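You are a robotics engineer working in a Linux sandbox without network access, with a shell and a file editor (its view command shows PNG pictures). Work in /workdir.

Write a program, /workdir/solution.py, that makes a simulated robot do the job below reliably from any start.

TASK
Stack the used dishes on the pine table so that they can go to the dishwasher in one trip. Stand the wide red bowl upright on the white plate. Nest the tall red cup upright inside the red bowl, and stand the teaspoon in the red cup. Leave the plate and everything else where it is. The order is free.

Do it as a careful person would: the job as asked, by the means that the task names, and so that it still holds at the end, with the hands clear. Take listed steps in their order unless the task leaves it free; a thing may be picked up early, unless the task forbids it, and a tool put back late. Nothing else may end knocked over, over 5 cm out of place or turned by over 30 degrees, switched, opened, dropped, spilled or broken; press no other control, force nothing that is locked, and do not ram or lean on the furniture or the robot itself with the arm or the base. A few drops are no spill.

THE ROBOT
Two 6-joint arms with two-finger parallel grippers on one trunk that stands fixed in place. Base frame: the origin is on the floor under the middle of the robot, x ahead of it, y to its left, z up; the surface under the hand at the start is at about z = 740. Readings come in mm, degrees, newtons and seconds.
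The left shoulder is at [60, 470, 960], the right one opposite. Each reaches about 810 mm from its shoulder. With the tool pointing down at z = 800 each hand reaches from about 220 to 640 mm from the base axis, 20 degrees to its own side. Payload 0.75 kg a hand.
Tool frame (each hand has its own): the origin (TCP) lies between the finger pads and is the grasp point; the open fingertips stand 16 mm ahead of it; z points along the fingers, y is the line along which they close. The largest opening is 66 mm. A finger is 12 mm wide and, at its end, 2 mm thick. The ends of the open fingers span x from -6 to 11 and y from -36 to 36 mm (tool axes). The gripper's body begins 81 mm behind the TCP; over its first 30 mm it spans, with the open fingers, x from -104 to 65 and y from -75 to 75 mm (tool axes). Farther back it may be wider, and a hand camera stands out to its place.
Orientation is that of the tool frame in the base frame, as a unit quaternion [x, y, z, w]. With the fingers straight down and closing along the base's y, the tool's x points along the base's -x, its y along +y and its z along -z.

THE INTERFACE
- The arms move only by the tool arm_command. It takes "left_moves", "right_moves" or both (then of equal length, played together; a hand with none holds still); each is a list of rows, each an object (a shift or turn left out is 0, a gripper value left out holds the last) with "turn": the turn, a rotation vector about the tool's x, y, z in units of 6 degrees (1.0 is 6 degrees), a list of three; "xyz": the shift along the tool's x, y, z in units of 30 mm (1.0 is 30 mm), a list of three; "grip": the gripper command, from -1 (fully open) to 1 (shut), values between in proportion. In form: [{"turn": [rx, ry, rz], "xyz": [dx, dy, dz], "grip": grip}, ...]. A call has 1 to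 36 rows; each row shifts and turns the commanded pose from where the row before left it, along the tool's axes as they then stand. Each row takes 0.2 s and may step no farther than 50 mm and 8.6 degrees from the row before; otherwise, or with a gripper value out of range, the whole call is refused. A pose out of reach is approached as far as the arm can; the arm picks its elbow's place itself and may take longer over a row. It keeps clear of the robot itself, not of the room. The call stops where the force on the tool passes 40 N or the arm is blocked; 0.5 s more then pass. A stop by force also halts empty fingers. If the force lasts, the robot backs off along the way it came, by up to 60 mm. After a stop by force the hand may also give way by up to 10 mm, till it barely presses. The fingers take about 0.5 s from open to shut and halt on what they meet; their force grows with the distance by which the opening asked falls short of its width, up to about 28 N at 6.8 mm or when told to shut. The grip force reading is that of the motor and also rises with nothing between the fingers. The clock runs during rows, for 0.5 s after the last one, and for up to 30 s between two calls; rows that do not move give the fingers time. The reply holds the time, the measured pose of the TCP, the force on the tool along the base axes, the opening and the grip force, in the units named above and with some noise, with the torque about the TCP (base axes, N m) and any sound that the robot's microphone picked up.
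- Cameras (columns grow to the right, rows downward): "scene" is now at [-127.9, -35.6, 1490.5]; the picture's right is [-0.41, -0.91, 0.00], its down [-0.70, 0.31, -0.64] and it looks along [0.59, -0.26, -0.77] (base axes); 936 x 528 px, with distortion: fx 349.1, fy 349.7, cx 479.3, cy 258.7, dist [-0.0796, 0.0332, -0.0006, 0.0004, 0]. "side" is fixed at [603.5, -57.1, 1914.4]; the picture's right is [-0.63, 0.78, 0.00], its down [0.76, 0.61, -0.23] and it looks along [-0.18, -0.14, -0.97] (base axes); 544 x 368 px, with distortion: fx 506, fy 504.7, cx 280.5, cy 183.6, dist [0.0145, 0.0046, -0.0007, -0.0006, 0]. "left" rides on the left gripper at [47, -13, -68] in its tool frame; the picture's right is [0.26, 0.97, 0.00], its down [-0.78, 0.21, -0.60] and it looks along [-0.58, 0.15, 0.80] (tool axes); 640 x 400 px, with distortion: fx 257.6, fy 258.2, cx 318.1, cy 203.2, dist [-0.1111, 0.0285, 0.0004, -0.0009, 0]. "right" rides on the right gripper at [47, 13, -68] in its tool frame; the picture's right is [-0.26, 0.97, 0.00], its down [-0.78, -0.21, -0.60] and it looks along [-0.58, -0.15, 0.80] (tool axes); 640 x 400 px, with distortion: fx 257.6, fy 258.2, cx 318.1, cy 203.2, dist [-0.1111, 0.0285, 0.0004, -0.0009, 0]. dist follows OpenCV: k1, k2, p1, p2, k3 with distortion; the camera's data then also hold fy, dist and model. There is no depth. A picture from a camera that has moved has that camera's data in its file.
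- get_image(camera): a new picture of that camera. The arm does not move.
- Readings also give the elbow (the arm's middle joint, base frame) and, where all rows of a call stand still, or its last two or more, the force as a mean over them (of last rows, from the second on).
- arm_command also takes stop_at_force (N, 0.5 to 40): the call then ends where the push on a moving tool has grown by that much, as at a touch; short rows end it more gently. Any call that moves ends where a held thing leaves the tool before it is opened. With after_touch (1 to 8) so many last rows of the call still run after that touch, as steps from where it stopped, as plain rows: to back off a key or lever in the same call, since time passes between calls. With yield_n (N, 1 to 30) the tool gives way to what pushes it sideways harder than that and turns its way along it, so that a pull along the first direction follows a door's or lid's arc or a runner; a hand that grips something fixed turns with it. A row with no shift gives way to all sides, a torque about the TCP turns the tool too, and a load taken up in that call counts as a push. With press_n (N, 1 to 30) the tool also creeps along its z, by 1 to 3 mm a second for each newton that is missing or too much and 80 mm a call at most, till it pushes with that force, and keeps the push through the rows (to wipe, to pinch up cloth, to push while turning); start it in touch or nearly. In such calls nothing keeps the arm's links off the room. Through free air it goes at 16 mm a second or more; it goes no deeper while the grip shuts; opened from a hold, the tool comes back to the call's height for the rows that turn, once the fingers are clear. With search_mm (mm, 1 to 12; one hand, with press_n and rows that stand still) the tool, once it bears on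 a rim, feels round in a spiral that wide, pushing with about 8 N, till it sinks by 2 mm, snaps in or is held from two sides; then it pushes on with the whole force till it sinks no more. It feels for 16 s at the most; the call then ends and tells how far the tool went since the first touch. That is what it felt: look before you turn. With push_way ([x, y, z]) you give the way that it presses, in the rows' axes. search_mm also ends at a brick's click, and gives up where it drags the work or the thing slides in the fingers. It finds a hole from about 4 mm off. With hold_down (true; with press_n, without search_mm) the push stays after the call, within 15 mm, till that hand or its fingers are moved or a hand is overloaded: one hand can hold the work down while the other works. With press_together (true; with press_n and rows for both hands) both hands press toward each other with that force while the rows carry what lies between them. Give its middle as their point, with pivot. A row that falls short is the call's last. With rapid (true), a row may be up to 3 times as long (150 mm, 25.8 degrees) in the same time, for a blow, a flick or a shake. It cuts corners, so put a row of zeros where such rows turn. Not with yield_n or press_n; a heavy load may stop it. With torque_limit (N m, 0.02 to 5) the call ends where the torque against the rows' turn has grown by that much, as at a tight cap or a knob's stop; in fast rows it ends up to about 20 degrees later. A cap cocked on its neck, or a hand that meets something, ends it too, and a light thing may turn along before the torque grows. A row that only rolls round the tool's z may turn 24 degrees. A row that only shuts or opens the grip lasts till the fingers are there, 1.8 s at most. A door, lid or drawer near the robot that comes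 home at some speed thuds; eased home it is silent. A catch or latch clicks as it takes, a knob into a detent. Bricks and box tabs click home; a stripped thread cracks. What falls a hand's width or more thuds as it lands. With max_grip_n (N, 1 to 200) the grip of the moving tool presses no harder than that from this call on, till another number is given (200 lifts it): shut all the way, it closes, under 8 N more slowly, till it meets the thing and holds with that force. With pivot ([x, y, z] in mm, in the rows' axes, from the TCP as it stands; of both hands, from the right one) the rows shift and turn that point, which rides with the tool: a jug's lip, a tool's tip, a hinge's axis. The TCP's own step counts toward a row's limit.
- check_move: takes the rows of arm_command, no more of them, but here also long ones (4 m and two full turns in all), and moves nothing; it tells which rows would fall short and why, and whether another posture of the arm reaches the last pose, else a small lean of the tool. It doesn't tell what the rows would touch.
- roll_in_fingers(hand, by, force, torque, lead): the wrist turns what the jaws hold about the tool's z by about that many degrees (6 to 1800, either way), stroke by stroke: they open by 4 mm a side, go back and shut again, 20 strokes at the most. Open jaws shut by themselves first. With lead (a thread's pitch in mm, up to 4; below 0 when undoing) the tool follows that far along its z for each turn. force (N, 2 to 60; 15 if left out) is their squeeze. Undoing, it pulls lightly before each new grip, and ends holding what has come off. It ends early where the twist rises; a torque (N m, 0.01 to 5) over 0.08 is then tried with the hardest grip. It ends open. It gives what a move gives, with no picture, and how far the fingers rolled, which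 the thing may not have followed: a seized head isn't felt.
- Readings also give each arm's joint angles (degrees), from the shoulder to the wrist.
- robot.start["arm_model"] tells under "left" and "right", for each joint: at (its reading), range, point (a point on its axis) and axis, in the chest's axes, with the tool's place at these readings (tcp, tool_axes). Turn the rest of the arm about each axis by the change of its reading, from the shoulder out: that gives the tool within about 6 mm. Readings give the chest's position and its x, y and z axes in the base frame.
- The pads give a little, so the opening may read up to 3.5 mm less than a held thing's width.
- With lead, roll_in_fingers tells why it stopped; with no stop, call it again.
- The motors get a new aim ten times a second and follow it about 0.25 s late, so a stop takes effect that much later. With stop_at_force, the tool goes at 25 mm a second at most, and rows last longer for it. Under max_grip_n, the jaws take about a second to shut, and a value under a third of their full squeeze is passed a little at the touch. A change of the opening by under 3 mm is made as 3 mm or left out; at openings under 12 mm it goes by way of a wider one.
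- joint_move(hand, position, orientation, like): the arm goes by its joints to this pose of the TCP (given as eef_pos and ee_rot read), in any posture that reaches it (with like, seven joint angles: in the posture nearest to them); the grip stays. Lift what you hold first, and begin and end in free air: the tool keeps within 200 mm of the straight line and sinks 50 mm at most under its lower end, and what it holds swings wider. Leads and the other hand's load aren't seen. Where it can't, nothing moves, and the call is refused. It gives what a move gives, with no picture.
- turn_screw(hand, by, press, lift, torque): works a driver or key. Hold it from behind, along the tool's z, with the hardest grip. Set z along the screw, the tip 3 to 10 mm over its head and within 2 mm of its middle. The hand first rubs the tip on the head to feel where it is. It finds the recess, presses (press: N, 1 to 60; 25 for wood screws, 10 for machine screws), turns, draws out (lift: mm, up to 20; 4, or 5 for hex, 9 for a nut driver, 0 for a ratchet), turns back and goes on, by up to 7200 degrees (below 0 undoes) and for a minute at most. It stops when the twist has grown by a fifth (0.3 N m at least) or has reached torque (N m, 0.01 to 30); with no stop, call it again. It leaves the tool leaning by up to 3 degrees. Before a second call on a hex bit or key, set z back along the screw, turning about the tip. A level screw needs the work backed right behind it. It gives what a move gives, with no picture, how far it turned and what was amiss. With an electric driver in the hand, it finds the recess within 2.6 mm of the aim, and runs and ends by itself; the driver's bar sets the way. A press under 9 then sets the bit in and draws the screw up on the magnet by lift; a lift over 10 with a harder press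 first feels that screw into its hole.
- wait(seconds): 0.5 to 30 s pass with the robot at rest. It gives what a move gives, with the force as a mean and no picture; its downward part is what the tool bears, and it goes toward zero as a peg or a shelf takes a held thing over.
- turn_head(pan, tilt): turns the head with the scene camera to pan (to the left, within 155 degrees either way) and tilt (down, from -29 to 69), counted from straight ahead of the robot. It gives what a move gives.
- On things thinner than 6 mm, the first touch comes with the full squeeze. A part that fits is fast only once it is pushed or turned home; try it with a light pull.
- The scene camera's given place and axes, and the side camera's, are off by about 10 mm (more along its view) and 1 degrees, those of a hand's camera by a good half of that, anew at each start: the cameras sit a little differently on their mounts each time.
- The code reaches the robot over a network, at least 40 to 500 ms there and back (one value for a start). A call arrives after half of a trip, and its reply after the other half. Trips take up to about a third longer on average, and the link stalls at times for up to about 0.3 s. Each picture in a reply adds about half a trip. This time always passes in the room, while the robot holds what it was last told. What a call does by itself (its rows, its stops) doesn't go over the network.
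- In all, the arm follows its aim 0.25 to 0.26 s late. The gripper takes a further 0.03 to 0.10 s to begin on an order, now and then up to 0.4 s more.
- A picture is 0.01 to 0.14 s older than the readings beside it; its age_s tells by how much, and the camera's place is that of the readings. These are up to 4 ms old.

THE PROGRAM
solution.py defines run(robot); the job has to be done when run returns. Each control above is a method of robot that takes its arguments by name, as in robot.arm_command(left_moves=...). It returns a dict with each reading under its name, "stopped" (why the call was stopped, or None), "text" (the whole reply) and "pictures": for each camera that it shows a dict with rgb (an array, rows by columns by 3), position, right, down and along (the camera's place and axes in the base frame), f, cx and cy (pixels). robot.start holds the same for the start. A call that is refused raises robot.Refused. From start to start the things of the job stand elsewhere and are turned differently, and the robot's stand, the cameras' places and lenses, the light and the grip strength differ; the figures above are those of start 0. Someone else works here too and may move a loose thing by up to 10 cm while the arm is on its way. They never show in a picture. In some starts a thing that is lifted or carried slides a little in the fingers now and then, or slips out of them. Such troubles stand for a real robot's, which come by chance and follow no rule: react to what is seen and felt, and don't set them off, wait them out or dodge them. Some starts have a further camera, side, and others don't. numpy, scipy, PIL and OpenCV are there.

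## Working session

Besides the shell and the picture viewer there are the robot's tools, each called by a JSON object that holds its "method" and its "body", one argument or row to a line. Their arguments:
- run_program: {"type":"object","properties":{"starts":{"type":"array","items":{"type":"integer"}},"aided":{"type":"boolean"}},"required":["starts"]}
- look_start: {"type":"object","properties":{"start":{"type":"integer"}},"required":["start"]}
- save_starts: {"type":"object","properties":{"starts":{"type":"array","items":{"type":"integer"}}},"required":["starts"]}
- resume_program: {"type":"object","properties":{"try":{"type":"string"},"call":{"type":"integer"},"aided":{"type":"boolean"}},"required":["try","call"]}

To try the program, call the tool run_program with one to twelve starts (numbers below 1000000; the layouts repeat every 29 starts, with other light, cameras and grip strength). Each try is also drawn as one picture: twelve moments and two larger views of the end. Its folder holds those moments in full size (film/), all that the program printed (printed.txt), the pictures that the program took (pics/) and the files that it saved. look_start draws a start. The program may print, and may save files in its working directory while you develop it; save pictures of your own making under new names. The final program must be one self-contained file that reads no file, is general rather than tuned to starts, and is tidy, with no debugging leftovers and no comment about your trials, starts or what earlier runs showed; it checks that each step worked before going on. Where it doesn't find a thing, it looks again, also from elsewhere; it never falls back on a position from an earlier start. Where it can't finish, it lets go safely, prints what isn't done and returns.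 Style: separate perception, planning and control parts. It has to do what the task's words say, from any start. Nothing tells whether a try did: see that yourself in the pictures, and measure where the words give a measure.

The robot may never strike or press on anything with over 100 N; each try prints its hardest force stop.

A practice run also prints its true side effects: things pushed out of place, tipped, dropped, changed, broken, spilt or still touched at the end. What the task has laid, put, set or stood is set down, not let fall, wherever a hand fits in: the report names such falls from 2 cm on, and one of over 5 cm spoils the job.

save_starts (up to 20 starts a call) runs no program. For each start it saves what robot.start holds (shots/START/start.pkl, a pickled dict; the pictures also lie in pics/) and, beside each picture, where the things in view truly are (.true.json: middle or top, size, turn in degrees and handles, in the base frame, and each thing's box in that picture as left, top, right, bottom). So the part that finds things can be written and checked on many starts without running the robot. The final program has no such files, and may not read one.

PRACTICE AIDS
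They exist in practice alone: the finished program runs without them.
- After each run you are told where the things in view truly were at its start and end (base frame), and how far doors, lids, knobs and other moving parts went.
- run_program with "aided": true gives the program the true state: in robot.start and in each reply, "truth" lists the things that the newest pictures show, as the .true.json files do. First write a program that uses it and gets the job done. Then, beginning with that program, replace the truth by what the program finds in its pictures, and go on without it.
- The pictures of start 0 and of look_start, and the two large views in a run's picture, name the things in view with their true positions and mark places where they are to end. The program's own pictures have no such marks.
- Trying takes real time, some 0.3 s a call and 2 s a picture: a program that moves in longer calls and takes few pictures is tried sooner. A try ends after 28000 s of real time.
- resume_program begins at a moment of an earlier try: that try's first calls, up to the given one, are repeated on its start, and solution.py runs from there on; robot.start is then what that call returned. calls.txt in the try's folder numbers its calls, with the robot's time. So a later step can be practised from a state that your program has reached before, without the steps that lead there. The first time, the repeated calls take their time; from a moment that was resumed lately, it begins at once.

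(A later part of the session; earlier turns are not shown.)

```bash
cd /workdir && cat src/p1_geometry.py src/p4_control.py
```

```text
"""Stack the dishes: the bowl on the plate, the cup in the bowl, the teaspoon in the cup.

Parts: geometry and models, perception, planning, control, and the job itself.
Units are mm and degrees; poses are 4 x 4 matrices in the base frame.
"""
from dataclasses import dataclass, field, replace
from itertools import product

import cv2
import numpy as np
from scipy.spatial import cKDTree
from scipy.spatial.transform import Rotation

# ======================================================================================
# Geometry and models
# ======================================================================================

X, Y, Z = np.eye(3)
SIDES = ("left", "right")
TABLE_Z = 740.0
PLATFORM_TOP, PLATFORM_FRONT = 833.0, 192.0  # the slab that the arms stand on


class Trouble(Exception):
    """A step did not work; the job looks again and tries anew."""


def other_side(side):
    return SIDES[1 - SIDES.index(side)]


def unit(v):
    return v / np.maximum(np.linalg.norm(v, axis=-1, keepdims=True), 1e-9)


def grid(*axes):
    """All combinations of the values on the axes, one to a row."""
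    return np.stack(np.meshgrid(*axes, indexing="ij"), -1).reshape(-1, len(axes)).astype(float)


def span(half, step):
    return np.arange(-half, half + step / 2, step)


def shift(offset):
    offset = np.asarray(offset, float)
    pose = np.tile(np.eye(4), offset.shape[:-1] + (1, 1))
    pose[..., :3, 3] = offset
    return pose


def spin(rotvec):
    """The pose that turns by a rotation vector."""
    rotvec = np.asarray(rotvec, float)
    pose = shift(np.zeros(rotvec.shape))
    matrices = Rotation.from_rotvec(np.nan_to_num(rotvec).reshape(-1, 3), degrees=True).as_matrix()
    pose[..., :3, :3] = matrices.reshape(rotvec.shape + (3,))
    return pose


def turn(axis, angle):
    return spin(np.asarray(angle, float)[..., None] * axis)


def rotvec_of(pose):
    return Rotation.from_matrix(pose[..., :3, :3]).as_rotvec(degrees=True)


def inverse(pose):
    back = shift(np.zeros(pose.shape[:-2] + (3,)))
    back[..., :3, :3] = np.swapaxes(pose[..., :3, :3], -1, -2)
    return back @ shift(-pose[..., :3, 3])


def carry(pose, points):
    """Points (n, 3) given in the frames of the poses, in the base frame."""
    return points @ np.swapaxes(pose[..., :3, :3], -1, -2) + pose[..., None, :3, 3]


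def twist_about(point, twist):
    """The motion that turns by twist[:3] about the point and shifts by twist[3:]."""
    return shift(point + twist[3:]) @ spin(twist[:3]) @ shift(-point)


def blend(start, end, parts):
    """Poses on the straight way from one pose to another."""
    parts = np.asarray(parts, float)[:, None]
    poses = start @ spin(parts * rotvec_of(inverse(start) @ end))
    poses[:, :3, 3] = start[:3, 3] + parts * (end[:3, 3] - start[:3, 3])
    return poses


def resample(rows, marks, at):
    """Interpolate the rows, which belong to the marks, at other marks."""
    return np.stack([np.interp(at, marks, column) for column in np.transpose(rows)], -1)


def angle_between(a, b):
    return np.degrees(np.arccos(np.clip(np.sum(unit(a) * unit(b), -1), -1, 1)))


def upright_to(axis):
    """The least turn that takes z to the axis."""
    return spin(unit(np.cross(Z, axis) + 1e-7 * X) * np.asarray(angle_between(axis, Z))[..., None])


def as_balls(points, radius=0.0):
    return np.concatenate([points, np.broadcast_to(radius, points.shape[:-1])[..., None]], -1)


def circle(radius, height, count):
    a = np.arange(count) * 2 * np.pi / count
    return np.c_[radius * np.cos(a), radius * np.sin(a), np.full(count, float(height))]


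@dataclass(frozen=True)
class Shape:
    """A dish as a thin shell of revolution about z, with its foot at z = 0."""

    name: str
    colour: str
    heights: tuple
    radii: tuple
    floor_radius: float
    floor_height: float

    @property
    def height(self):
        return self.heights[-1]

    @property
    def rim(self):
        return self.radii[-1]

    def radius(self, z):
        return np.interp(z, self.heights, self.radii)

    def slope(self, z):
        return (self.radius(z + 1) - self.radius(z - 1)) / 2

    def skin(self, scale=1.0):
        """Points spread over the wall."""
        levels = np.linspace(3, self.height - 1, 6)
        return np.concatenate([circle(self.radius(z) * scale, z, 16) for z in levels])

    def distance(self, points):
        """Distance from points in the dish's frame to its wall or floor."""
        z, r = points[..., 2], np.hypot(points[..., 0], points[..., 1])
        beyond = np.maximum(np.maximum(z - self.height, -z), 0)
        wall = np.hypot(beyond, r - self.radius(z) + WALL / 2) - WALL / 2
        floor = np.hypot(np.maximum(r - self.floor_radius, 0),
                         np.maximum(np.maximum(z - self.floor_height, -z), 0))
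        return np.minimum(wall, floor)


WALL = 2.5
PLATE = Shape("plate", "white", (0, 7, 20), (60, 70, 99.7), 62, 6.5)
BOWL = Shape("bowl", "red", (0, 6, 15, 25, 40, 55, 72, 89),
             (28, 29.7, 31.2, 34.2, 40.3, 46.4, 53.9, 63.1), 26.3, 8)
CUP = Shape("cup", "red", (0, 6, 40, 75, 110, 146), (28.4, 31.5, 32.7, 33.5, 34.3, 35.5), 28.4, 7)
SUPPORT = {BOWL: PLATE, CUP: BOWL}
SEAT = {BOWL: 6.5, CUP: 19.0}  # height of a dish's foot over the foot of its support
PLAY = {BOWL: 20.0, CUP: 10.0}  # how far from the middle of its support a dish may stand


@dataclass
class Dish:
    """A dish, and how sure its pose is: across (mm), in height (mm) and in tilt (degrees)."""

    shape: Shape
    pose: np.ndarray
    doubt: tuple = (30.0, 0.3, 0.1)

    @property
    def foot(self):
        return self.pose[:3, 3]

    @property
    def tilt(self):
        return angle_between(self.pose[:3, 2], Z)

    def local(self, points):
        return (points - self.foot) @ self.pose[:3, :3]

    def moved_from(self, pose):
        """How far the foot or the rim lies from where it would in another pose."""
        axis = np.array([0 * Z, self.shape.height * Z])
        return np.linalg.norm(carry(self.pose, axis) - carry(pose, axis), axis=1).max()


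# The spoon's frame has its origin under the handle's end, x toward its bowl and z up.
# Its cross-sections are: x, half its width, z.
SPOON = np.array([[0, 3.5, 2.5], [10, 4.7, 2], [22, 4.8, 2.3], [50, 3.9, 7.2], [86, 2.4, 13], [96, 4, 11.5],
                  [103, 10, 10.5], [111, 13.6, 10], [119, 14.5, 10], [127, 12.8, 10], [135, 8, 10], [140, 2, 10]])
SPOON_TIP = SPOON[-1] * [1, 0, 1]
SPOON_MIDDLE = np.array([70.0, 0, 0])


def spoon_points():
    """Points along both edges of the spoon."""
    return np.r_[SPOON, SPOON * [1, -1, 1]]


# The hand in the tool frame. A finger's cross-sections are: z, least x, greatest x, thickness.
FULL_OPENING = 66.0
FINGER = np.array([[16, -1, 9, 2], [0, -4, 13, 7], [-20, -10, 18, 14], [-40, -21, 27, 24],
                   [-60, -28, 28, 27]], float)
FINGER_OUTLINE = np.array([[-6, 0, -14], [-0.7, 0, 16], [8.9, 0, 16], [8.9, 1.6, 16], [16.3, 11, -14]])
PAD_X = 4.0
PINCH = np.array([PAD_X, 0, 14])  # where the fingertips hold the spoon
HAND_BALLS = np.array(
    [[0, y, -88, 27] for y in (-58, -30, 0, 30, 58)]
    + [[50, y, -78, 17] for y in (-13, 13)]
    + [[-88, 0, -113, 32], [-50, 0, -115, 25], [0, 0, -125, 38], [0, 0, -165, 40], [0, 0, -200, 42]],
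    float)


def finger_points(opening, step=5.0):
    """Points along the edges of both fingers."""
    z = np.arange(16, -61, -step)
    low, high, thick = (np.interp(-z, -FINGER[:, 0], FINGER[:, k]) for k in (1, 2, 3))
    return np.concatenate([np.c_[x, sign * (opening / 2 + y), z]
                           for x in (low, high) for y in (0 * z, thick) for sign in (-1, 1)])


class Kinematics:
    """A six-joint arm with a roll, pitch, roll wrist. All methods take batches."""

    JOINTS = [0, 1, 3, 4, 5, 6]  # the third of the seven readings is a fixed joint
    LINK_TO_TOOL = turn(Y, 90)

    def __init__(self, model, chest):
        points, axes = np.array(model["point"]), np.array(model["axis"])
        self.shoulder = points[1] + chest
        upper = points[3] - points[1]
        self.upper = np.linalg.norm(upper)
        self.fore = np.linalg.norm(points[5] - points[3])
        self.hand = np.linalg.norm(model["tcp"] - points[5])
        self.sense = np.sign(axes[0][2])
        self.crank = np.degrees(np.arcsin(unit(upper) @ np.cross(axes[1], Z))) - model["at"][1]
        self.low, self.high = np.array(model["range"])[self.JOINTS].T

    def frames(self, q):
        """The frame after each joint, with x along the link, and last the tool's."""
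        waist = shift(self.shoulder) @ turn(Z, self.sense * q[..., 0])
        upper = waist @ turn(Y, q[..., 1] + self.crank - 90)
        fore = upper @ shift(self.upper * X) @ turn(Y, q[..., 2] - self.crank)
        rolled = fore @ shift(self.fore * X) @ turn(X, self.sense * q[..., 3])
        pitched = rolled @ turn(Y, q[..., 4])
        hand = pitched @ turn(X, self.sense * q[..., 5])
        return waist, upper, fore, rolled, pitched, hand, hand @ shift(self.hand * X) @ self.LINK_TO_TOOL

    def forward(self, q):
        return self.frames(q)[-1]

    def links(self, q):
        """Balls that cover the upper arm and the forearm."""
        _, upper, fore, *_ = self.frames(q)
        parts = np.linspace(0.15, 1, 6)[:, None] * X
        return as_balls(np.concatenate([carry(upper, parts * self.upper), carry(fore, parts * self.fore)], -2), 48.0)

    def twists(self, q, point):
        """For each joint, the turn and the shift of the point that one degree gives (6 x 6)."""
        columns = []
        for frame, axis in zip(self.frames(q), (Z * self.sense, Y, Y, X * self.sense, Y, X * self.sense)):
            axis = frame[:3, :3] @ axis
            columns.append(np.r_[axis, np.radians(np.cross(axis, point - frame[:3, 3]))])
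        return np.array(columns).T

    def solve(self, pose):
        """Joint angles for a pose of the tool, elbow up and wrist bent down; NaN out of reach."""
        wrist = pose[..., :3, 3] - self.hand * pose[..., :3, 2] - self.shoulder
        reach = np.linalg.norm(wrist, axis=-1)
        reach = np.where((reach < self.upper + self.fore) & (reach > 100), reach, np.nan)
        waist = np.degrees(np.arctan2(wrist[..., 1], wrist[..., 0]))
        lift = np.arccos((self.upper**2 + reach**2 - self.fore**2) / (2 * self.upper * reach))
        bend = np.arccos((reach**2 - self.upper**2 - self.fore**2) / (2 * self.upper * self.fore))
        shoulder = 90 - np.degrees(np.arcsin(wrist[..., 2] / reach) + lift) - self.crank
        elbow = np.degrees(bend) + self.crank
        rest = turn(Y, 90 - shoulder - elbow) @ turn(Z, -waist) @ pose @ inverse(self.LINK_TO_TOOL)
        pitch = np.degrees(np.arccos(np.clip(rest[..., 0, 0], -1, 1)))
        roll = np.degrees(np.arctan2(rest[..., 1, 0], -rest[..., 2, 0]))
        twist = np.degrees(np.arctan2(rest[..., 0, 1], rest[..., 0, 2]))
        return np.stack([self.sense * waist, shoulder, elbow, self.sense * roll, pitch, self.sense * twist], -1)


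@dataclass
class Scene:
    """What is known to be on the table."""

    dishes: dict = field(default_factory=dict)  # Shape -> Dish
    spoon: np.ndarray = None  # its pose, if it has been found
    clutter: cKDTree = None  # points that fill the other things
    spots: np.ndarray = None  # points on the table, well inside its edge

    def seat(self, shape):
        """Where a dish's foot belongs."""
        return self.dishes[SUPPORT[shape]].foot + SEAT[shape] * Z

    def seated(self, shape):
        """Whether a dish stands upright in the middle of its support."""
        if shape not in self.dishes or SUPPORT[shape] not in self.dishes:
            return False
        dish = self.dishes[shape]
        miss = dish.foot - self.seat(shape)
        return np.hypot(*miss[:2]) < PLAY[shape] and abs(miss[2]) < 9 and dish.tilt < 7

    def without(self, *shapes):
        return replace(self, dishes={shape: dish for shape, dish in self.dishes.items() if shape not in shapes})

    def clearance(self, balls):
        """Least distance from balls (..., n, 4) to the platform and the things on the table."""
        points = np.nan_to_num(balls[..., :3])
        gaps = np.hypot(np.maximum(points[..., 0] - PLATFORM_FRONT, 0), np.maximum(points[..., 2] - PLATFORM_TOP, 0))
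        for dish in self.dishes.values():
            gaps = np.minimum(gaps, dish.shape.distance(dish.local(points)))
        if self.clutter is not None:
            gaps = np.minimum(gaps, self.clutter.query(points, distance_upper_bound=100)[0])
        return (gaps - balls[..., 3]).min(-1)


# ======================================================================================
# Control
# ======================================================================================

FAST, STEADY, SLOW, CREEP = 36.0, 20.0, 10.0, 4.0  # mm a row
TOUCH = 3.0  # N
SAG = np.array([0, -0.7, 0, 0, 0, 0])  # degrees by which the joints are aimed off, to bear the arm's weight
HEAD_TILT = 52.0


class Arm:
    """One arm. Poses are where the hand truly is, by the rig's estimate."""

    def __init__(self, body, side):
        self.body, self.side = body, side
        self.kinematics = body.rig.kinematics[side]
        self.command = self.joints  # the joint angles that the motors aim at
        self.trim = SAG  # added to a command, against sag and friction
        self.drifted = False

    def reading(self, name):
        return self.body.readings[f"{self.side}_{name}"]

    @property
    def joints(self):
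        return np.array(self.reading("joint angles"))[Kinematics.JOINTS]

    @property
    def pose(self):
        return self.body.rig.hand_pose(self.side, self.joints)

    @property
    def aim(self):
        """The pose that the hand has last been sent to."""
        return self.body.rig.hand_pose(self.side, self.command - self.trim)

    @property
    def opening(self):
        return self.reading("grip_width")

    def send(self, rows, **options):
        self.body.readings = self.body.robot.arm_command(**{f"{self.side}_moves": rows}, **options)
        if self.body.readings["stopped"]:
            self.command, self.trim, self.drifted = self.joints, np.zeros(6), True
            raise Trouble(f"the {self.side} arm stopped: {self.body.readings['stopped']}")

    def follow(self, waypoints, pace):
        """Move through joint angles, at pace mm a row."""
        if waypoints is None:
            raise Trouble(f"the {self.side} arm has no free way")
        corners = np.r_[[self.command], np.atleast_2d(waypoints) + self.trim]
        if not np.isfinite(corners).all():
            raise Trouble(f"out of the {self.side} arm's reach")
        dense = resample(corners, np.arange(len(corners)), np.linspace(0, len(corners) - 1, 12 * len(corners) - 11))
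        shifts, turns = self._steps(dense)
        effort = np.maximum(np.linalg.norm(shifts, axis=1), 5 * np.linalg.norm(turns, axis=1)) / pace
        effort = np.r_[0, np.cumsum(effort + 1e-6)]
        path = resample(dense, effort, np.linspace(0, effort[-1], int(effort[-1]) + 2))
        rows = [{"xyz": (d / 30).tolist(), "turn": (r / 6).tolist()} for d, r in zip(*self._steps(path))]
        for first in range(0, len(rows), 36):
            self.send(rows[first:first + 36])
        self.command = path[-1]

    def _steps(self, path):
        poses = self.kinematics.forward(path)
        steps = inverse(poses[:-1]) @ poses[1:]
        return steps[:, :3, 3], rotvec_of(steps)

    def line(self, pose, pace):
        """Move the hand in a straight line."""
        self.follow(self.body.rig.joints_for(self.side, blend(self.aim, pose, np.linspace(0.125, 1, 8))), pace)

    def settle(self, pose, tolerance=2.0, tries=4):
        """In free air, trim the command until the readings show the hand at the pose."""
        wanted = self.body.rig.joints_for(self.side, pose)
        for _ in range(tries):
            miss = inverse(pose) @ self.pose
            if np.linalg.norm(miss[:3, 3]) < tolerance and np.linalg.norm(rotvec_of(miss)) < tolerance:
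                return
            self.trim = np.clip(self.trim + 0.8 * (wanted - self.joints), -3, 3)
            self.follow(wanted, SLOW)

    def reach(self, pose, pace=SLOW, **limits):
        self.line(pose, pace)
        self.settle(pose, **limits)

    def touch_down(self):
        """Sink until the hand or its load bears lightly on something."""
        before, aim = self.pose, self.aim
        down = self.kinematics.forward(self.command)[:3, :3].T @ -Z
        self.send([{}] * 8, press_n=TOUCH, push_way=down.tolist())
        sunk = before[2, 3] - self.pose[2, 3] + TOUCH  # the arm gives about a millimetre for each newton
        self.command = np.nan_to_num(self.body.rig.joints_for(self.side, shift(-sunk * Z) @ aim) + self.trim - self.command) \
            + self.command
        self.drifted = True

    def renew_command(self):
        """A press moves the motors' aim by an untold amount; in free air, give them a known one."""
        if self.drifted:
            pose = self.kinematics.forward(self.command)
            self.body.readings = self.body.robot.joint_move(
                hand=self.side, position=pose[:3, 3].tolist(),
                orientation=Rotation.from_matrix(pose[:3, :3]).as_quat().tolist())
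            self.drifted = False

    def grip(self, opening):
        self.send([{"grip": 1 - 2 * opening / FULL_OPENING}])

    def shut(self):
        """Close the fingers; if they catch on what the tips rest on, the stop eases the push."""
        try:
            self.grip(0)
        except Trouble:
            self.grip(0)

    def pinches(self):
        """Whether the shut fingers have something thin between them."""
        return 0.6 < self.opening < 12 and self.reading("grip_force") > 10


class Body:
    """The robot with its newest readings, its cameras and the rig that calibrates them."""

    def __init__(self, robot):
        self.robot, self.readings = robot, robot.start
        chest = np.array(robot.start["chest position"])
        self.rig = Rig({side: Kinematics(robot.start["arm_model"][side], chest) for side in SIDES})
        self.arms = {side: Arm(self, side) for side in SIDES}

    def look(self, camera):
        picture = self.robot.get_image(camera=camera)["pictures"][camera]
        view = View(camera, picture, self.arms[camera].joints if camera in SIDES else None)
        return self.place(view)

    def place(self, view):
        self.rig.place(view)
        balls, fingers = [], []
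        for side, arm in self.arms.items():
            balls.append(self.rig.kinematics[side].links(arm.joints))
            if side != view.camera:
                balls.append(as_balls(carry(arm.pose, HAND_BALLS[:, :3]), HAND_BALLS[:, 3]))
            points = finger_points(arm.opening)
            for finger in (points[points[:, 1] * sign >= 0] for sign in (-1, 1)):
                if (carry(inverse(view.pose) @ arm.pose, finger)[:, 2] > 0).all() or side == view.camera:
                    fingers.append(carry(arm.pose, finger))
        view.mark_robot(np.concatenate(balls), fingers)
        return view

    def turn_head(self, pan, tilt):
        self.readings = self.robot.turn_head(pan=pan, tilt=tilt)
```

```bash
cd /workdir && cat src/p5_job.py src/dev.py
```

```text
# ======================================================================================
# The job
# ======================================================================================

ROUNDS = 16  # the most steps that are tried, repeats included
SPOON_SEEN = 0.3  # the least likeness that counts as a sight of the spoon
LAST_GAP = {BOWL: 12.0, CUP: 22.0}  # from this height over its seat a dish is lowered by feel


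@dataclass
class Load:
    """A thing in a hand: a dish's shape, or None for the spoon, and the tool's pose in its frame."""

    side: str
    shape: Shape
    grip: np.ndarray


class Job:
    def __init__(self, robot):
        self.body = Body(robot)
        self.rig, self.arms = self.body.rig, self.body.arms
        self.planner = Planner(self.rig)
        self.scene = Scene()
        self.load = None
        self.table_votes, self.table = 0, None
        self.refuted = []  # poses at which a close look showed no spoon
        self.head = None  # where the scene camera is, once the cameras are calibrated
        self.spoon_let_go = False

    def work(self):
        """Look, do the next step that is not done, and so on until all are done."""
        for _ in range(ROUNDS):
            try:
                self.withdraw()
                if self.head is None:
                    self.calibrate()
                views = self.survey()
                if not self.scene.seated(BOWL):
                    self.move_dish(BOWL)
                elif not self.scene.seated(CUP):
                    self.move_dish(CUP)
                elif self.locate_spoon(views):
                    self.move_spoon()
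                else:
                    self.withdraw()
                    print("Done: the bowl is on the plate, the cup in the bowl and the spoon in the cup.")
                    return
            except (Trouble, self.body.robot.Refused) as trouble:
                print(f"Trying again: {trouble}")
        self.give_up()

    def give_up(self):
        for _ in range(3):
            try:
                self.withdraw()
                break
            except (Trouble, self.body.robot.Refused) as trouble:
                print(f"Could not withdraw: {trouble}")
        missing = [f"the {shape.name} is not on the {SUPPORT[shape].name}" for shape in SUPPORT if not self.scene.seated(shape)]
        print("Not done: " + "; ".join(missing + ["the spoon was not seen in the cup."]))

    # ---- Moving about ----------------------------------------------------------------

    def travel(self, side, joints, pace=FAST, load=None):
        arm = self.arms[side]
        start = arm.command - arm.trim
        if not np.allclose(joints, start, atol=1):
            path = self.planner.travel(side, start, joints, self.scene, arm.opening, self.arms[other_side(side)].joints, load)
            arm.trim = SAG
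            arm.follow(path, pace)
        if load is None:
            arm.renew_command()

    def withdraw(self):
        """Set down whatever is held and bring both arms home with open hands, the lower one first."""
        if self.load and self.arms[self.load.side].pinches():
            self.put_aside()
        self.load = None
        for side in sorted(SIDES, key=lambda side: self.arms[side].pose[2, 3]):
            self.travel(side, self.planner.home(side))
            if self.arms[side].opening < FULL_OPENING - 3:
                self.arms[side].grip(FULL_OPENING)

    def watch(self, plan, target, start):
        """Bring the free hand to where it sees the place of the work."""
        side = other_side(plan.side)
        sweep = np.r_[[self.arms[plan.side].joints], plan.sweep[::3], plan.sweep[-1:]]
        self.travel(side, self.planner.lookout(side, self.arms[side].joints, target, sweep, self.scene, self.head, [target, start]))

    # ---- Looking ---------------------------------------------------------------------

    def look(self, cameras=("scene", *SIDES)):
        return [self.body.look(camera) for camera in cameras]

    def see_dishes(self, views, needed=()):
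        """Bring the dishes in the scene up to date; the needed ones have to be in sight."""
        held = None
        if self.load and self.load.shape:
            tool = self.arms[self.load.side].pose
            held = Dish(self.load.shape, tool @ inverse(self.load.grip), (6, 6, 5))
        found = find_dishes(self.rig, views, self.scene.dishes, held)
        self.scene.dishes.update(found)
        if held and held.shape in found:
            self.load.grip = inverse(found[held.shape].pose) @ self.arms[self.load.side].pose
        for shape in needed:
            if shape not in found:
                raise Trouble(f"the {shape.name} is not where it should be")
        return found

    def calibrate(self):
        """Learn where the hands and cameras truly are, from several views of the dishes."""
        for pan in (0, 25, -25):
            self.body.turn_head(pan, HEAD_TILT)
            overview = self.body.look("scene")
            if len(self.see_dishes([overview])) == 3:
                break
        if len(self.scene.dishes) < 2:
            raise Trouble("the dishes are not in sight")
        middle = np.mean([dish.foot for dish in self.scene.dishes.values()], 0) + 40 * Z
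        views = [overview]
        for side, arm in self.arms.items():
            used = []
            for _ in range(3):
                if used:
                    self.travel(side, self.planner.new_viewpoint(side, middle, used, self.scene, self.arms[other_side(side)].joints))
                used.append(arm.joints)
                views.append(self.body.look(side))
                displacement, contrast = find_mount(views[-1], arm.kinematics.forward(arm.joints), arm.opening)
                if contrast > 0.35:
                    self.rig.learn_mount(side, displacement)
                dishes = list(self.scene.dishes.values())
                fitted, _ = self.rig.fit([overview, views[-1]], dishes, True, [np.zeros(3), self.rig.aim(views[-1], dishes)])
                self.scene.dishes = {dish.shape: dish for dish in fitted}
            self.travel(side, self.planner.home(side))
        for view in views:
            self.rig.place(view)
        self.table_votes = witnesses(views[1:], FLOOR_PLAN, self.scene.dishes.values())
        self.head = overview.eye

    def other_views(self):
        """Fresh views from other places, one after the other; both hands stay at home between them."""
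        middle = np.array([450, 0, TABLE_Z + 40])
        used = {side: [self.planner.home(side)] for side in SIDES}
        for side, across in zip(SIDES * 3, (150, -150, -50, 50, 300, -300)):
            used[side].append(self.planner.new_viewpoint(side, middle + across * Y, used[side], self.scene,
                                                         self.arms[other_side(side)].joints))
            self.travel(side, used[side][-1])
            view = self.body.look(side)
            self.travel(side, self.planner.home(side))
            yield view

    def survey(self):
        """Find the dishes, the table and the other things on it. Returns the views."""
        views = self.look()
        elsewhere = self.other_views()
        while len(self.see_dishes(views)) < 3:
            views.append(next(elsewhere, None))
            if views[-1] is None:
                raise Trouble("not all dishes are in sight")
        dishes = self.scene.dishes.values()
        self.table_votes = self.table_votes + witnesses(views, FLOOR_PLAN, dishes)
        self.table = find_table(*self.table_votes)
        self.scene.clutter = find_clutter(views, self.table, dishes)
        self.scene.spots = FLOOR_PLAN[::4, ::4][(self.table[::4, ::4] > 110) & (FLOOR_PLAN[::4, ::4, 0] < 650)]
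        return views

    def locate_spoon(self, views):
        """Find the spoon. Returns true if it lies on the table, false if it stands in the cup."""
        if self.spoon_let_go and self.spoon_stands():
            return False
        self.spoon_let_go = False
        elsewhere = self.other_views()
        while views[-1] is not None:
            self.scene.spoon, score = find_spoon(views, self.table, self.refuted)
            if score > 2 * SPOON_SEEN:
                return True
            if len(views) == 3 and self.spoon_stands():
                return False
            views.append(next(elsewhere, None))
        raise Trouble("the spoon is not in sight")

    def spoon_stands(self):
        """Look into the cup from above."""
        for side, joints in self.planner.views_into(self.scene.dishes[CUP], self.scene):
            self.travel(side, joints)
            views = self.look(("scene", side))
            cup = self.see_dishes(views, [CUP])[CUP]
            self.travel(side, self.planner.home(side))
            if spoon_within(views[1], cup)[1] > 1.5 * SPOON_SEEN:
                return True
        return False

    # ---- Dishes ----------------------------------------------------------------------

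    def move_dish(self, shape):
        dish, seat = self.scene.dishes[shape], self.scene.seat(shape)
        plan = self.planner.dish_transfer(dish, seat, self.scene)
        self.watch(plan, seat + 0.6 * shape.height * Z, dish.foot + 40 * Z)
        self.take_dish(shape, plan)
        self.seat_dish(shape, plan.goal)

    def take_dish(self, shape, plan):
        arm, pose = self.arms[plan.side], self.scene.dishes[shape].pose

        def checked(tolerance):
            dish = self.see_dishes(self.look(("scene", plan.side)), [shape])[shape]
            if dish.moved_from(pose) > tolerance:
                raise Trouble(f"the {shape.name} has moved")
            return dish.pose

        self.travel(plan.side, self.rig.joints_for(plan.side, pose @ plan.standoff))
        pose = checked(20)
        arm.grip(OPENING[shape])
        arm.reach(pose @ plan.standoff, tolerance=4)
        arm.reach(pose @ plan.grip)
        pose = checked(10)
        arm.settle(pose @ plan.grip)
        self.load = Load(plan.side, shape, inverse(pose) @ arm.pose)
        arm.shut()
        self.check_hold()
        arm.reach(shift(20 * Z) @ arm.pose, tolerance=6)

    def check_hold(self):
        if not self.arms[self.load.side].pinches():
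            raise Trouble(f"the {self.load.side} hand holds nothing")

    def carry_dish(self, pose):
        side, shape, arm = self.load.side, self.load.shape, self.arms[self.load.side]
        path = self.planner.carry_route(side, arm.pose @ inverse(self.load.grip), pose, self.load.grip, shape.skin(),
                                        self.scene.without(shape), self.arms[other_side(side)].joints)
        arm.follow(path, STEADY)

    def seat_dish(self, shape, goal):
        """Carry the held dish over its support, looking again at every stop, and set it down."""
        support, arm = SUPPORT[shape], self.arms[self.load.side]
        over = support.height - SEAT[shape] + 25
        for _ in range(8):
            self.check_hold()
            dish = self.see_dishes(self.look(), [shape, support])[shape]
            if support in SUPPORT and not self.scene.seated(support):
                raise Trouble(f"the {support.name} has left its place")
            seat = self.scene.seat(shape)
            if np.linalg.norm(goal[:3, 3] - seat) > 15:
                goal = self.planner.dish_landing(arm.side, dish, self.load.grip, seat, self.scene.without(shape))
            goal[:3, 3] = seat
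            aside, height = np.hypot(*(dish.foot - seat)[:2]), (dish.foot - seat)[2]
            if aside > 18 or dish.tilt > 15:
                self.carry_dish(shift(over * Z) @ goal)
            elif aside > 3.5 or dish.tilt > 3.5 or height > LAST_GAP[shape] + 8:
                if height > LAST_GAP[shape] + 15:
                    arm.reach(shift(height * Z) @ goal @ self.load.grip, tolerance=4)
                arm.reach(shift(LAST_GAP[shape] * Z) @ goal @ self.load.grip)
            else:
                return self.set_dish_down(goal)
        raise Trouble(f"the {shape.name} does not come to rest over the {support.name}")

    def set_dish_down(self, goal):
        shape, arm = self.load.shape, self.arms[self.load.side]
        for slack in (4, 6, 9):
            arm.touch_down()
            self.check_hold()
            dish = self.see_dishes(self.look(), [shape])[shape]
            if dish.foot[2] - goal[2, 3] < slack:
                break
        else:
            raise Trouble(f"the {shape.name} does not go down")
        arm.grip(OPENING[shape])
        way = rim_way(shape, self.load.grip)
        self.load = None
        arm.line(dish.pose @ shift(APPROACH * way) @ inverse(dish.pose) @ arm.pose, SLOW)

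    def put_aside(self):
        """Set the held thing down on a free part of the table."""
        side, shape, grip = self.load.side, self.load.shape, self.load.grip
        arm = self.arms[side]
        self.travel(other_side(side), self.planner.home(other_side(side)))
        if shape is None:
            goals = self.planner.spoon_spots(self.scene)
            merits = self.planner.table_merit(side, goals @ grip, self.scene)
            return self.lay_spoon(self.planner.spoon_landing(side, grip, goals, np.where(merits > 0, merits, -99), arm.pose))
        rest = self.scene.without(shape)
        goal = self.planner.dish_landing(side, Dish(shape, arm.pose @ inverse(grip)), grip, self.planner.free_spots(shape, rest), rest)
        self.carry_dish(shift(30 * Z) @ goal)
        self.see_dishes(self.look())
        arm.reach(shift(10 * Z) @ goal @ self.load.grip)
        self.set_dish_down(goal)

    # ---- The spoon -------------------------------------------------------------------

    def move_spoon(self):
        plan = self.planner.spoon_transfer(self.scene)
        if plan is not None:
            self.watch(plan, self.scene.dishes[CUP].foot + CUP.height * Z, self.scene.spoon[:3, 3])
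            self.take_spoon(plan)
            self.stand_spoon(plan.goal)
            return
        plan = self.planner.spoon_relocation(self.scene)
        if plan is None:
            raise Trouble("no hand can take the spoon")
        self.take_spoon(plan)
        self.lay_spoon(plan.goal)

    def take_spoon(self, plan):
        arm = self.arms[plan.side]

        def checked(reach):
            pose, score = refine_spoon(self.look([plan.side]), self.scene.spoon, reach)
            if score < SPOON_SEEN:
                self.refuted.append(self.scene.spoon)
                raise Trouble("the spoon is not where it was")
            self.scene.spoon = pose
            return pose @ plan.grip

        self.travel(plan.side, self.rig.joints_for(plan.side, self.scene.spoon @ plan.standoff))
        grasp = checked(12)
        arm.grip(40)
        arm.reach(shift(14 * Z) @ grasp, tolerance=3)
        grasp = checked(4)
        arm.grip(SPOON_OPENING)
        arm.reach(shift(8 * Z) @ grasp, tolerance=3)
        arm.touch_down()
        arm.line(shift(6 * Z) @ arm.aim, CREEP)
        self.load = Load(plan.side, None, plan.grip)
        arm.shut()
        self.check_hold()
        arm.line(shift(45 * Z) @ arm.pose, SLOW)
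        self.check_hold()

    def carry_spoon(self, pose):
        side, grip = self.load.side, self.load.grip
        self.travel(side, self.rig.joints_for(side, pose @ grip), STEADY, carry(inverse(grip), spoon_points()))
        self.check_hold()

    def lay_spoon(self, goal):
        arm, grip = self.arms[self.load.side], self.load.grip
        self.carry_spoon(shift(45 * Z) @ goal)
        arm.reach(shift(12 * Z) @ goal @ grip, tolerance=4)
        arm.touch_down()
        arm.grip(SPOON_OPENING)
        self.load = None
        arm.line(shift(50 * Z) @ arm.pose, SLOW)

    def stand_spoon(self, goal):
        """Carry the held spoon over the cup, see how it hangs, and lower it in."""
        side, arm = self.load.side, self.arms[self.load.side]
        self.carry_spoon(shift(SPOON_HOVER * Z) @ goal)
        for _ in range(5):
            views = self.look()
            self.see_dishes(views, [CUP])
            if not (self.scene.seated(BOWL) and self.scene.seated(CUP)):
                raise Trouble("the stack has been disturbed")
            grip, score = find_held_spoon([view for view in views if view.camera != side], arm.pose, self.load.grip)
            if score < SPOON_SEEN:
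                raise Trouble("the spoon is not seen in the hand")
            self.load.grip = grip
            goal = self.planner.spoon_landing(side, grip, *self.planner.cup_merit(side, grip, self.scene), arm.pose)
            hover = shift(SPOON_HOVER * Z) @ goal @ grip
            miss = np.linalg.norm(carry(hover @ inverse(grip), SPOON_TIP[None]) - carry(arm.pose @ inverse(grip), SPOON_TIP[None]))
            if miss > 40:
                self.carry_spoon(shift(SPOON_HOVER * Z) @ goal)
                continue
            arm.reach(hover, tolerance=3)
            if miss < 12:
                break
        else:
            raise Trouble("the spoon does not come to rest over the cup")
        arm.reach(shift(20 * Z) @ goal @ grip, tolerance=2.5)
        self.see_dishes(self.look())
        arm.reach(goal @ grip, CREEP, tries=2)
        self.see_dishes(self.look())
        self.check_hold()
        arm.grip(SPOON_RELEASE)
        self.load, self.spoon_let_go = None, True
        arm.line(shift(50 * Z) @ arm.pose, SLOW)


def run(robot):
    Job(robot).work()


# ---------------- development wrapper (not part of the final program) ----------------
import pickle, sys, traceback, time as _time
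_run = run
def run(robot):
    np.set_printoptions(suppress=True, precision=1, linewidth=220)
    out = open('out.txt', 'w'); G = globals(); LOG = []; state = {}
    real_print = print
    def log(*a): real_print(f"[{state['body'].readings['t']:6.1f}]" if 'body' in state else '', *a, file=out, flush=True)
    G['log'] = log
    G['print'] = lambda *a: (real_print(*a), log('PRINT', *a))
    def wrap(owner, name, after=None, before=None):
        f = getattr(owner, name) if not isinstance(owner, dict) else owner[name]
        def g(*a, **k):
            if before: before(*a, **k)
            r = f(*a, **k)
            if after: after(r, *a, **k)
            return r
        if isinstance(owner, dict): owner[name] = g
        else: setattr(owner, name, g)
    wrap(Body, '__init__', after=lambda r, s, *a: state.update(body=s))
    def look(self, camera):
        r = self.robot.get_image(camera=camera); picture = r['pictures'][camera]
        view = View(camera, picture, self.arms[camera].joints if camera in SIDES else None); self.place(view)
        view.n = len(LOG); state['truth'] = r.get('truth')
        pic = {k: v for k, v in picture.items() if k != 'rgb'}
        LOG.append(dict(cam=camera, pic=pic, png=cv2.imencode('.png', np.asarray(picture['rgb'])[:, :, ::-1])[1], q={s: a.joints for s, a in self.arms.items()}, w={s: a.opening for s, a in self.arms.items()},
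                        truth=r.get('truth'), state=self.rig.state.copy(), info=self.rig.information.copy(), t=self.readings['t']))
        return view
    Body.look = look
    def fitted(r, rig, views, dishes, *a, **k):
        tr = {t['name'].split()[-1]: t for t in state.get('truth') or []}
        txt = ''
        for d, c in zip(*r):
            txt += f" | {d.shape.name} {d.foot} t{d.tilt:.1f} {c[0]:.0f}/{c[1]:.0f}"
            if d.shape.name in tr: t = tr[d.shape.name]; txt += f" err{d.pose[:3, 3] + d.pose[:3, 2] * d.shape.height / 2 - t['centre']} T{t.get('tilt')}"
        log('   fit', [(v.camera[0] + str(v.n)) for v in views], 'L' if rig.state is not state.get('old') else '-', txt); state['old'] = rig.state
        for v in views: LOG[v.n].update(pose=v.pose, dishes=[(d.shape.name, d.pose) for d in r[0]], guess=[(d.shape.name, d.pose, d.doubt) for d in dishes])
    wrap(Rig, 'fit', after=fitted)
    def moved(r, arm, way, pace):
        aim = arm.body.rig.hand_pose(arm.side, arm.command - arm.trim); m = inverse(aim) @ arm.pose
        log(f"      {arm.side[0]} pace{pace:.0f} at", arm.pose[:3, 3], 'off', arm.pose[:3, 3] - aim[:3, 3], f"{np.linalg.norm(rotvec_of(m)):.1f}deg", 'F', arm.reading('contact_force'), 'w', arm.opening)
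    wrap(Arm, 'follow', after=moved)
    wrap(Arm, 'grip', after=lambda r, arm, w, **k: log(f"   {arm.side} grip {w} ->", arm.opening, arm.reading('grip_force'), arm.pose[:3, 3], 'F', arm.reading('contact_force')))
    def spoon_txt(pose):
        t = [t for t in state.get('truth') or [] if t['name'] == 'teaspoon']
        c = carry(pose, np.array([[70, 0, 7.]]))[0]
        return f"{c} yaw {np.degrees(np.arctan2(pose[1, 0], pose[0, 0])):.0f} z {carry(pose, spoon_points())[:, 2].min():.0f}" + (f" err{c - t[0]['centre']} T{t[0]['yaw'], t[0]['tilt'], t[0]['foot_top_z']}" if t else '')
    def mark(views, pose):
        for v in views: LOG[v.n].update(spoon=pose, pose=v.pose)
    def found(r, views, *a):
        if r[0] is not None and sys._getframe(2).f_code.co_name not in ('find_spoon', '<genexpr>'): log('   spoon', [(v.camera[0] + str(v.n)) for v in views], f'{r[1]:.2f}', spoon_txt(r[0])); mark(views, r[0])
    wrap(G, 'find_spoon', after=found); wrap(G, 'refine_spoon', after=found)
    def heldf(r, views, tool, grip):
        log('   held', [(v.camera[0] + str(v.n)) for v in views], f'{r[1]:.2f}', spoon_txt(tool @ inverse(r[0])), 'change', rotvec_of(grip @ inverse(r[0])), 'hold', carry(r[0], PINCH[None])[0]); mark(views, tool @ inverse(r[0]))
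        for v in views: LOG[v.n].update(tool=tool, grip=grip)
    wrap(G, 'find_held_spoon', after=heldf)
    wrap(G, 'spoon_within', after=lambda r, v, cup: log('   within', [v.camera[0] + str(v.n)], f'{r[1]:.2f}', f'off axis {angle_between(v.eye - cup.foot - 146 * Z, Z):.0f}'))
    wrap(Arm, 'touch_down', after=lambda r, arm: log('   touch', arm.pose[:3, 3], arm.reading('contact_force'), 'tips', carry(arm.pose, finger_points(arm.opening))[:, 2].min().round(1)))
    wrap(Trouble, '__init__', before=lambda s, *a: log('TROUBLE', *a))
    for name in [n for n in vars(Job) if callable(vars(Job)[n]) and not n.startswith('_') and n not in ('look', 'travel', 'see_dishes', 'check_hold')]:
        wrap(Job, name, before=lambda s, *a, name=name, **k: log(name, *[getattr(x, 'name', x) for x in a if isinstance(x, (str, Shape, int, float))]))
    if 'dev_hooks' in G: G['dev_hooks'](wrap, log, LOG, state)
    t0 = _time.time()
    try: _run(robot)
    except Exception: log(traceback.format_exc()); real_print('CRASH', traceback.format_exc()[-900:])
    finally:
        log('real time', round(_time.time() - t0), 'pictures', len(LOG))
        pickle.dump(dict(log=LOG, model=robot.start['arm_model'], chest=robot.start['chest position']), open('log.pkl', 'wb'))
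```

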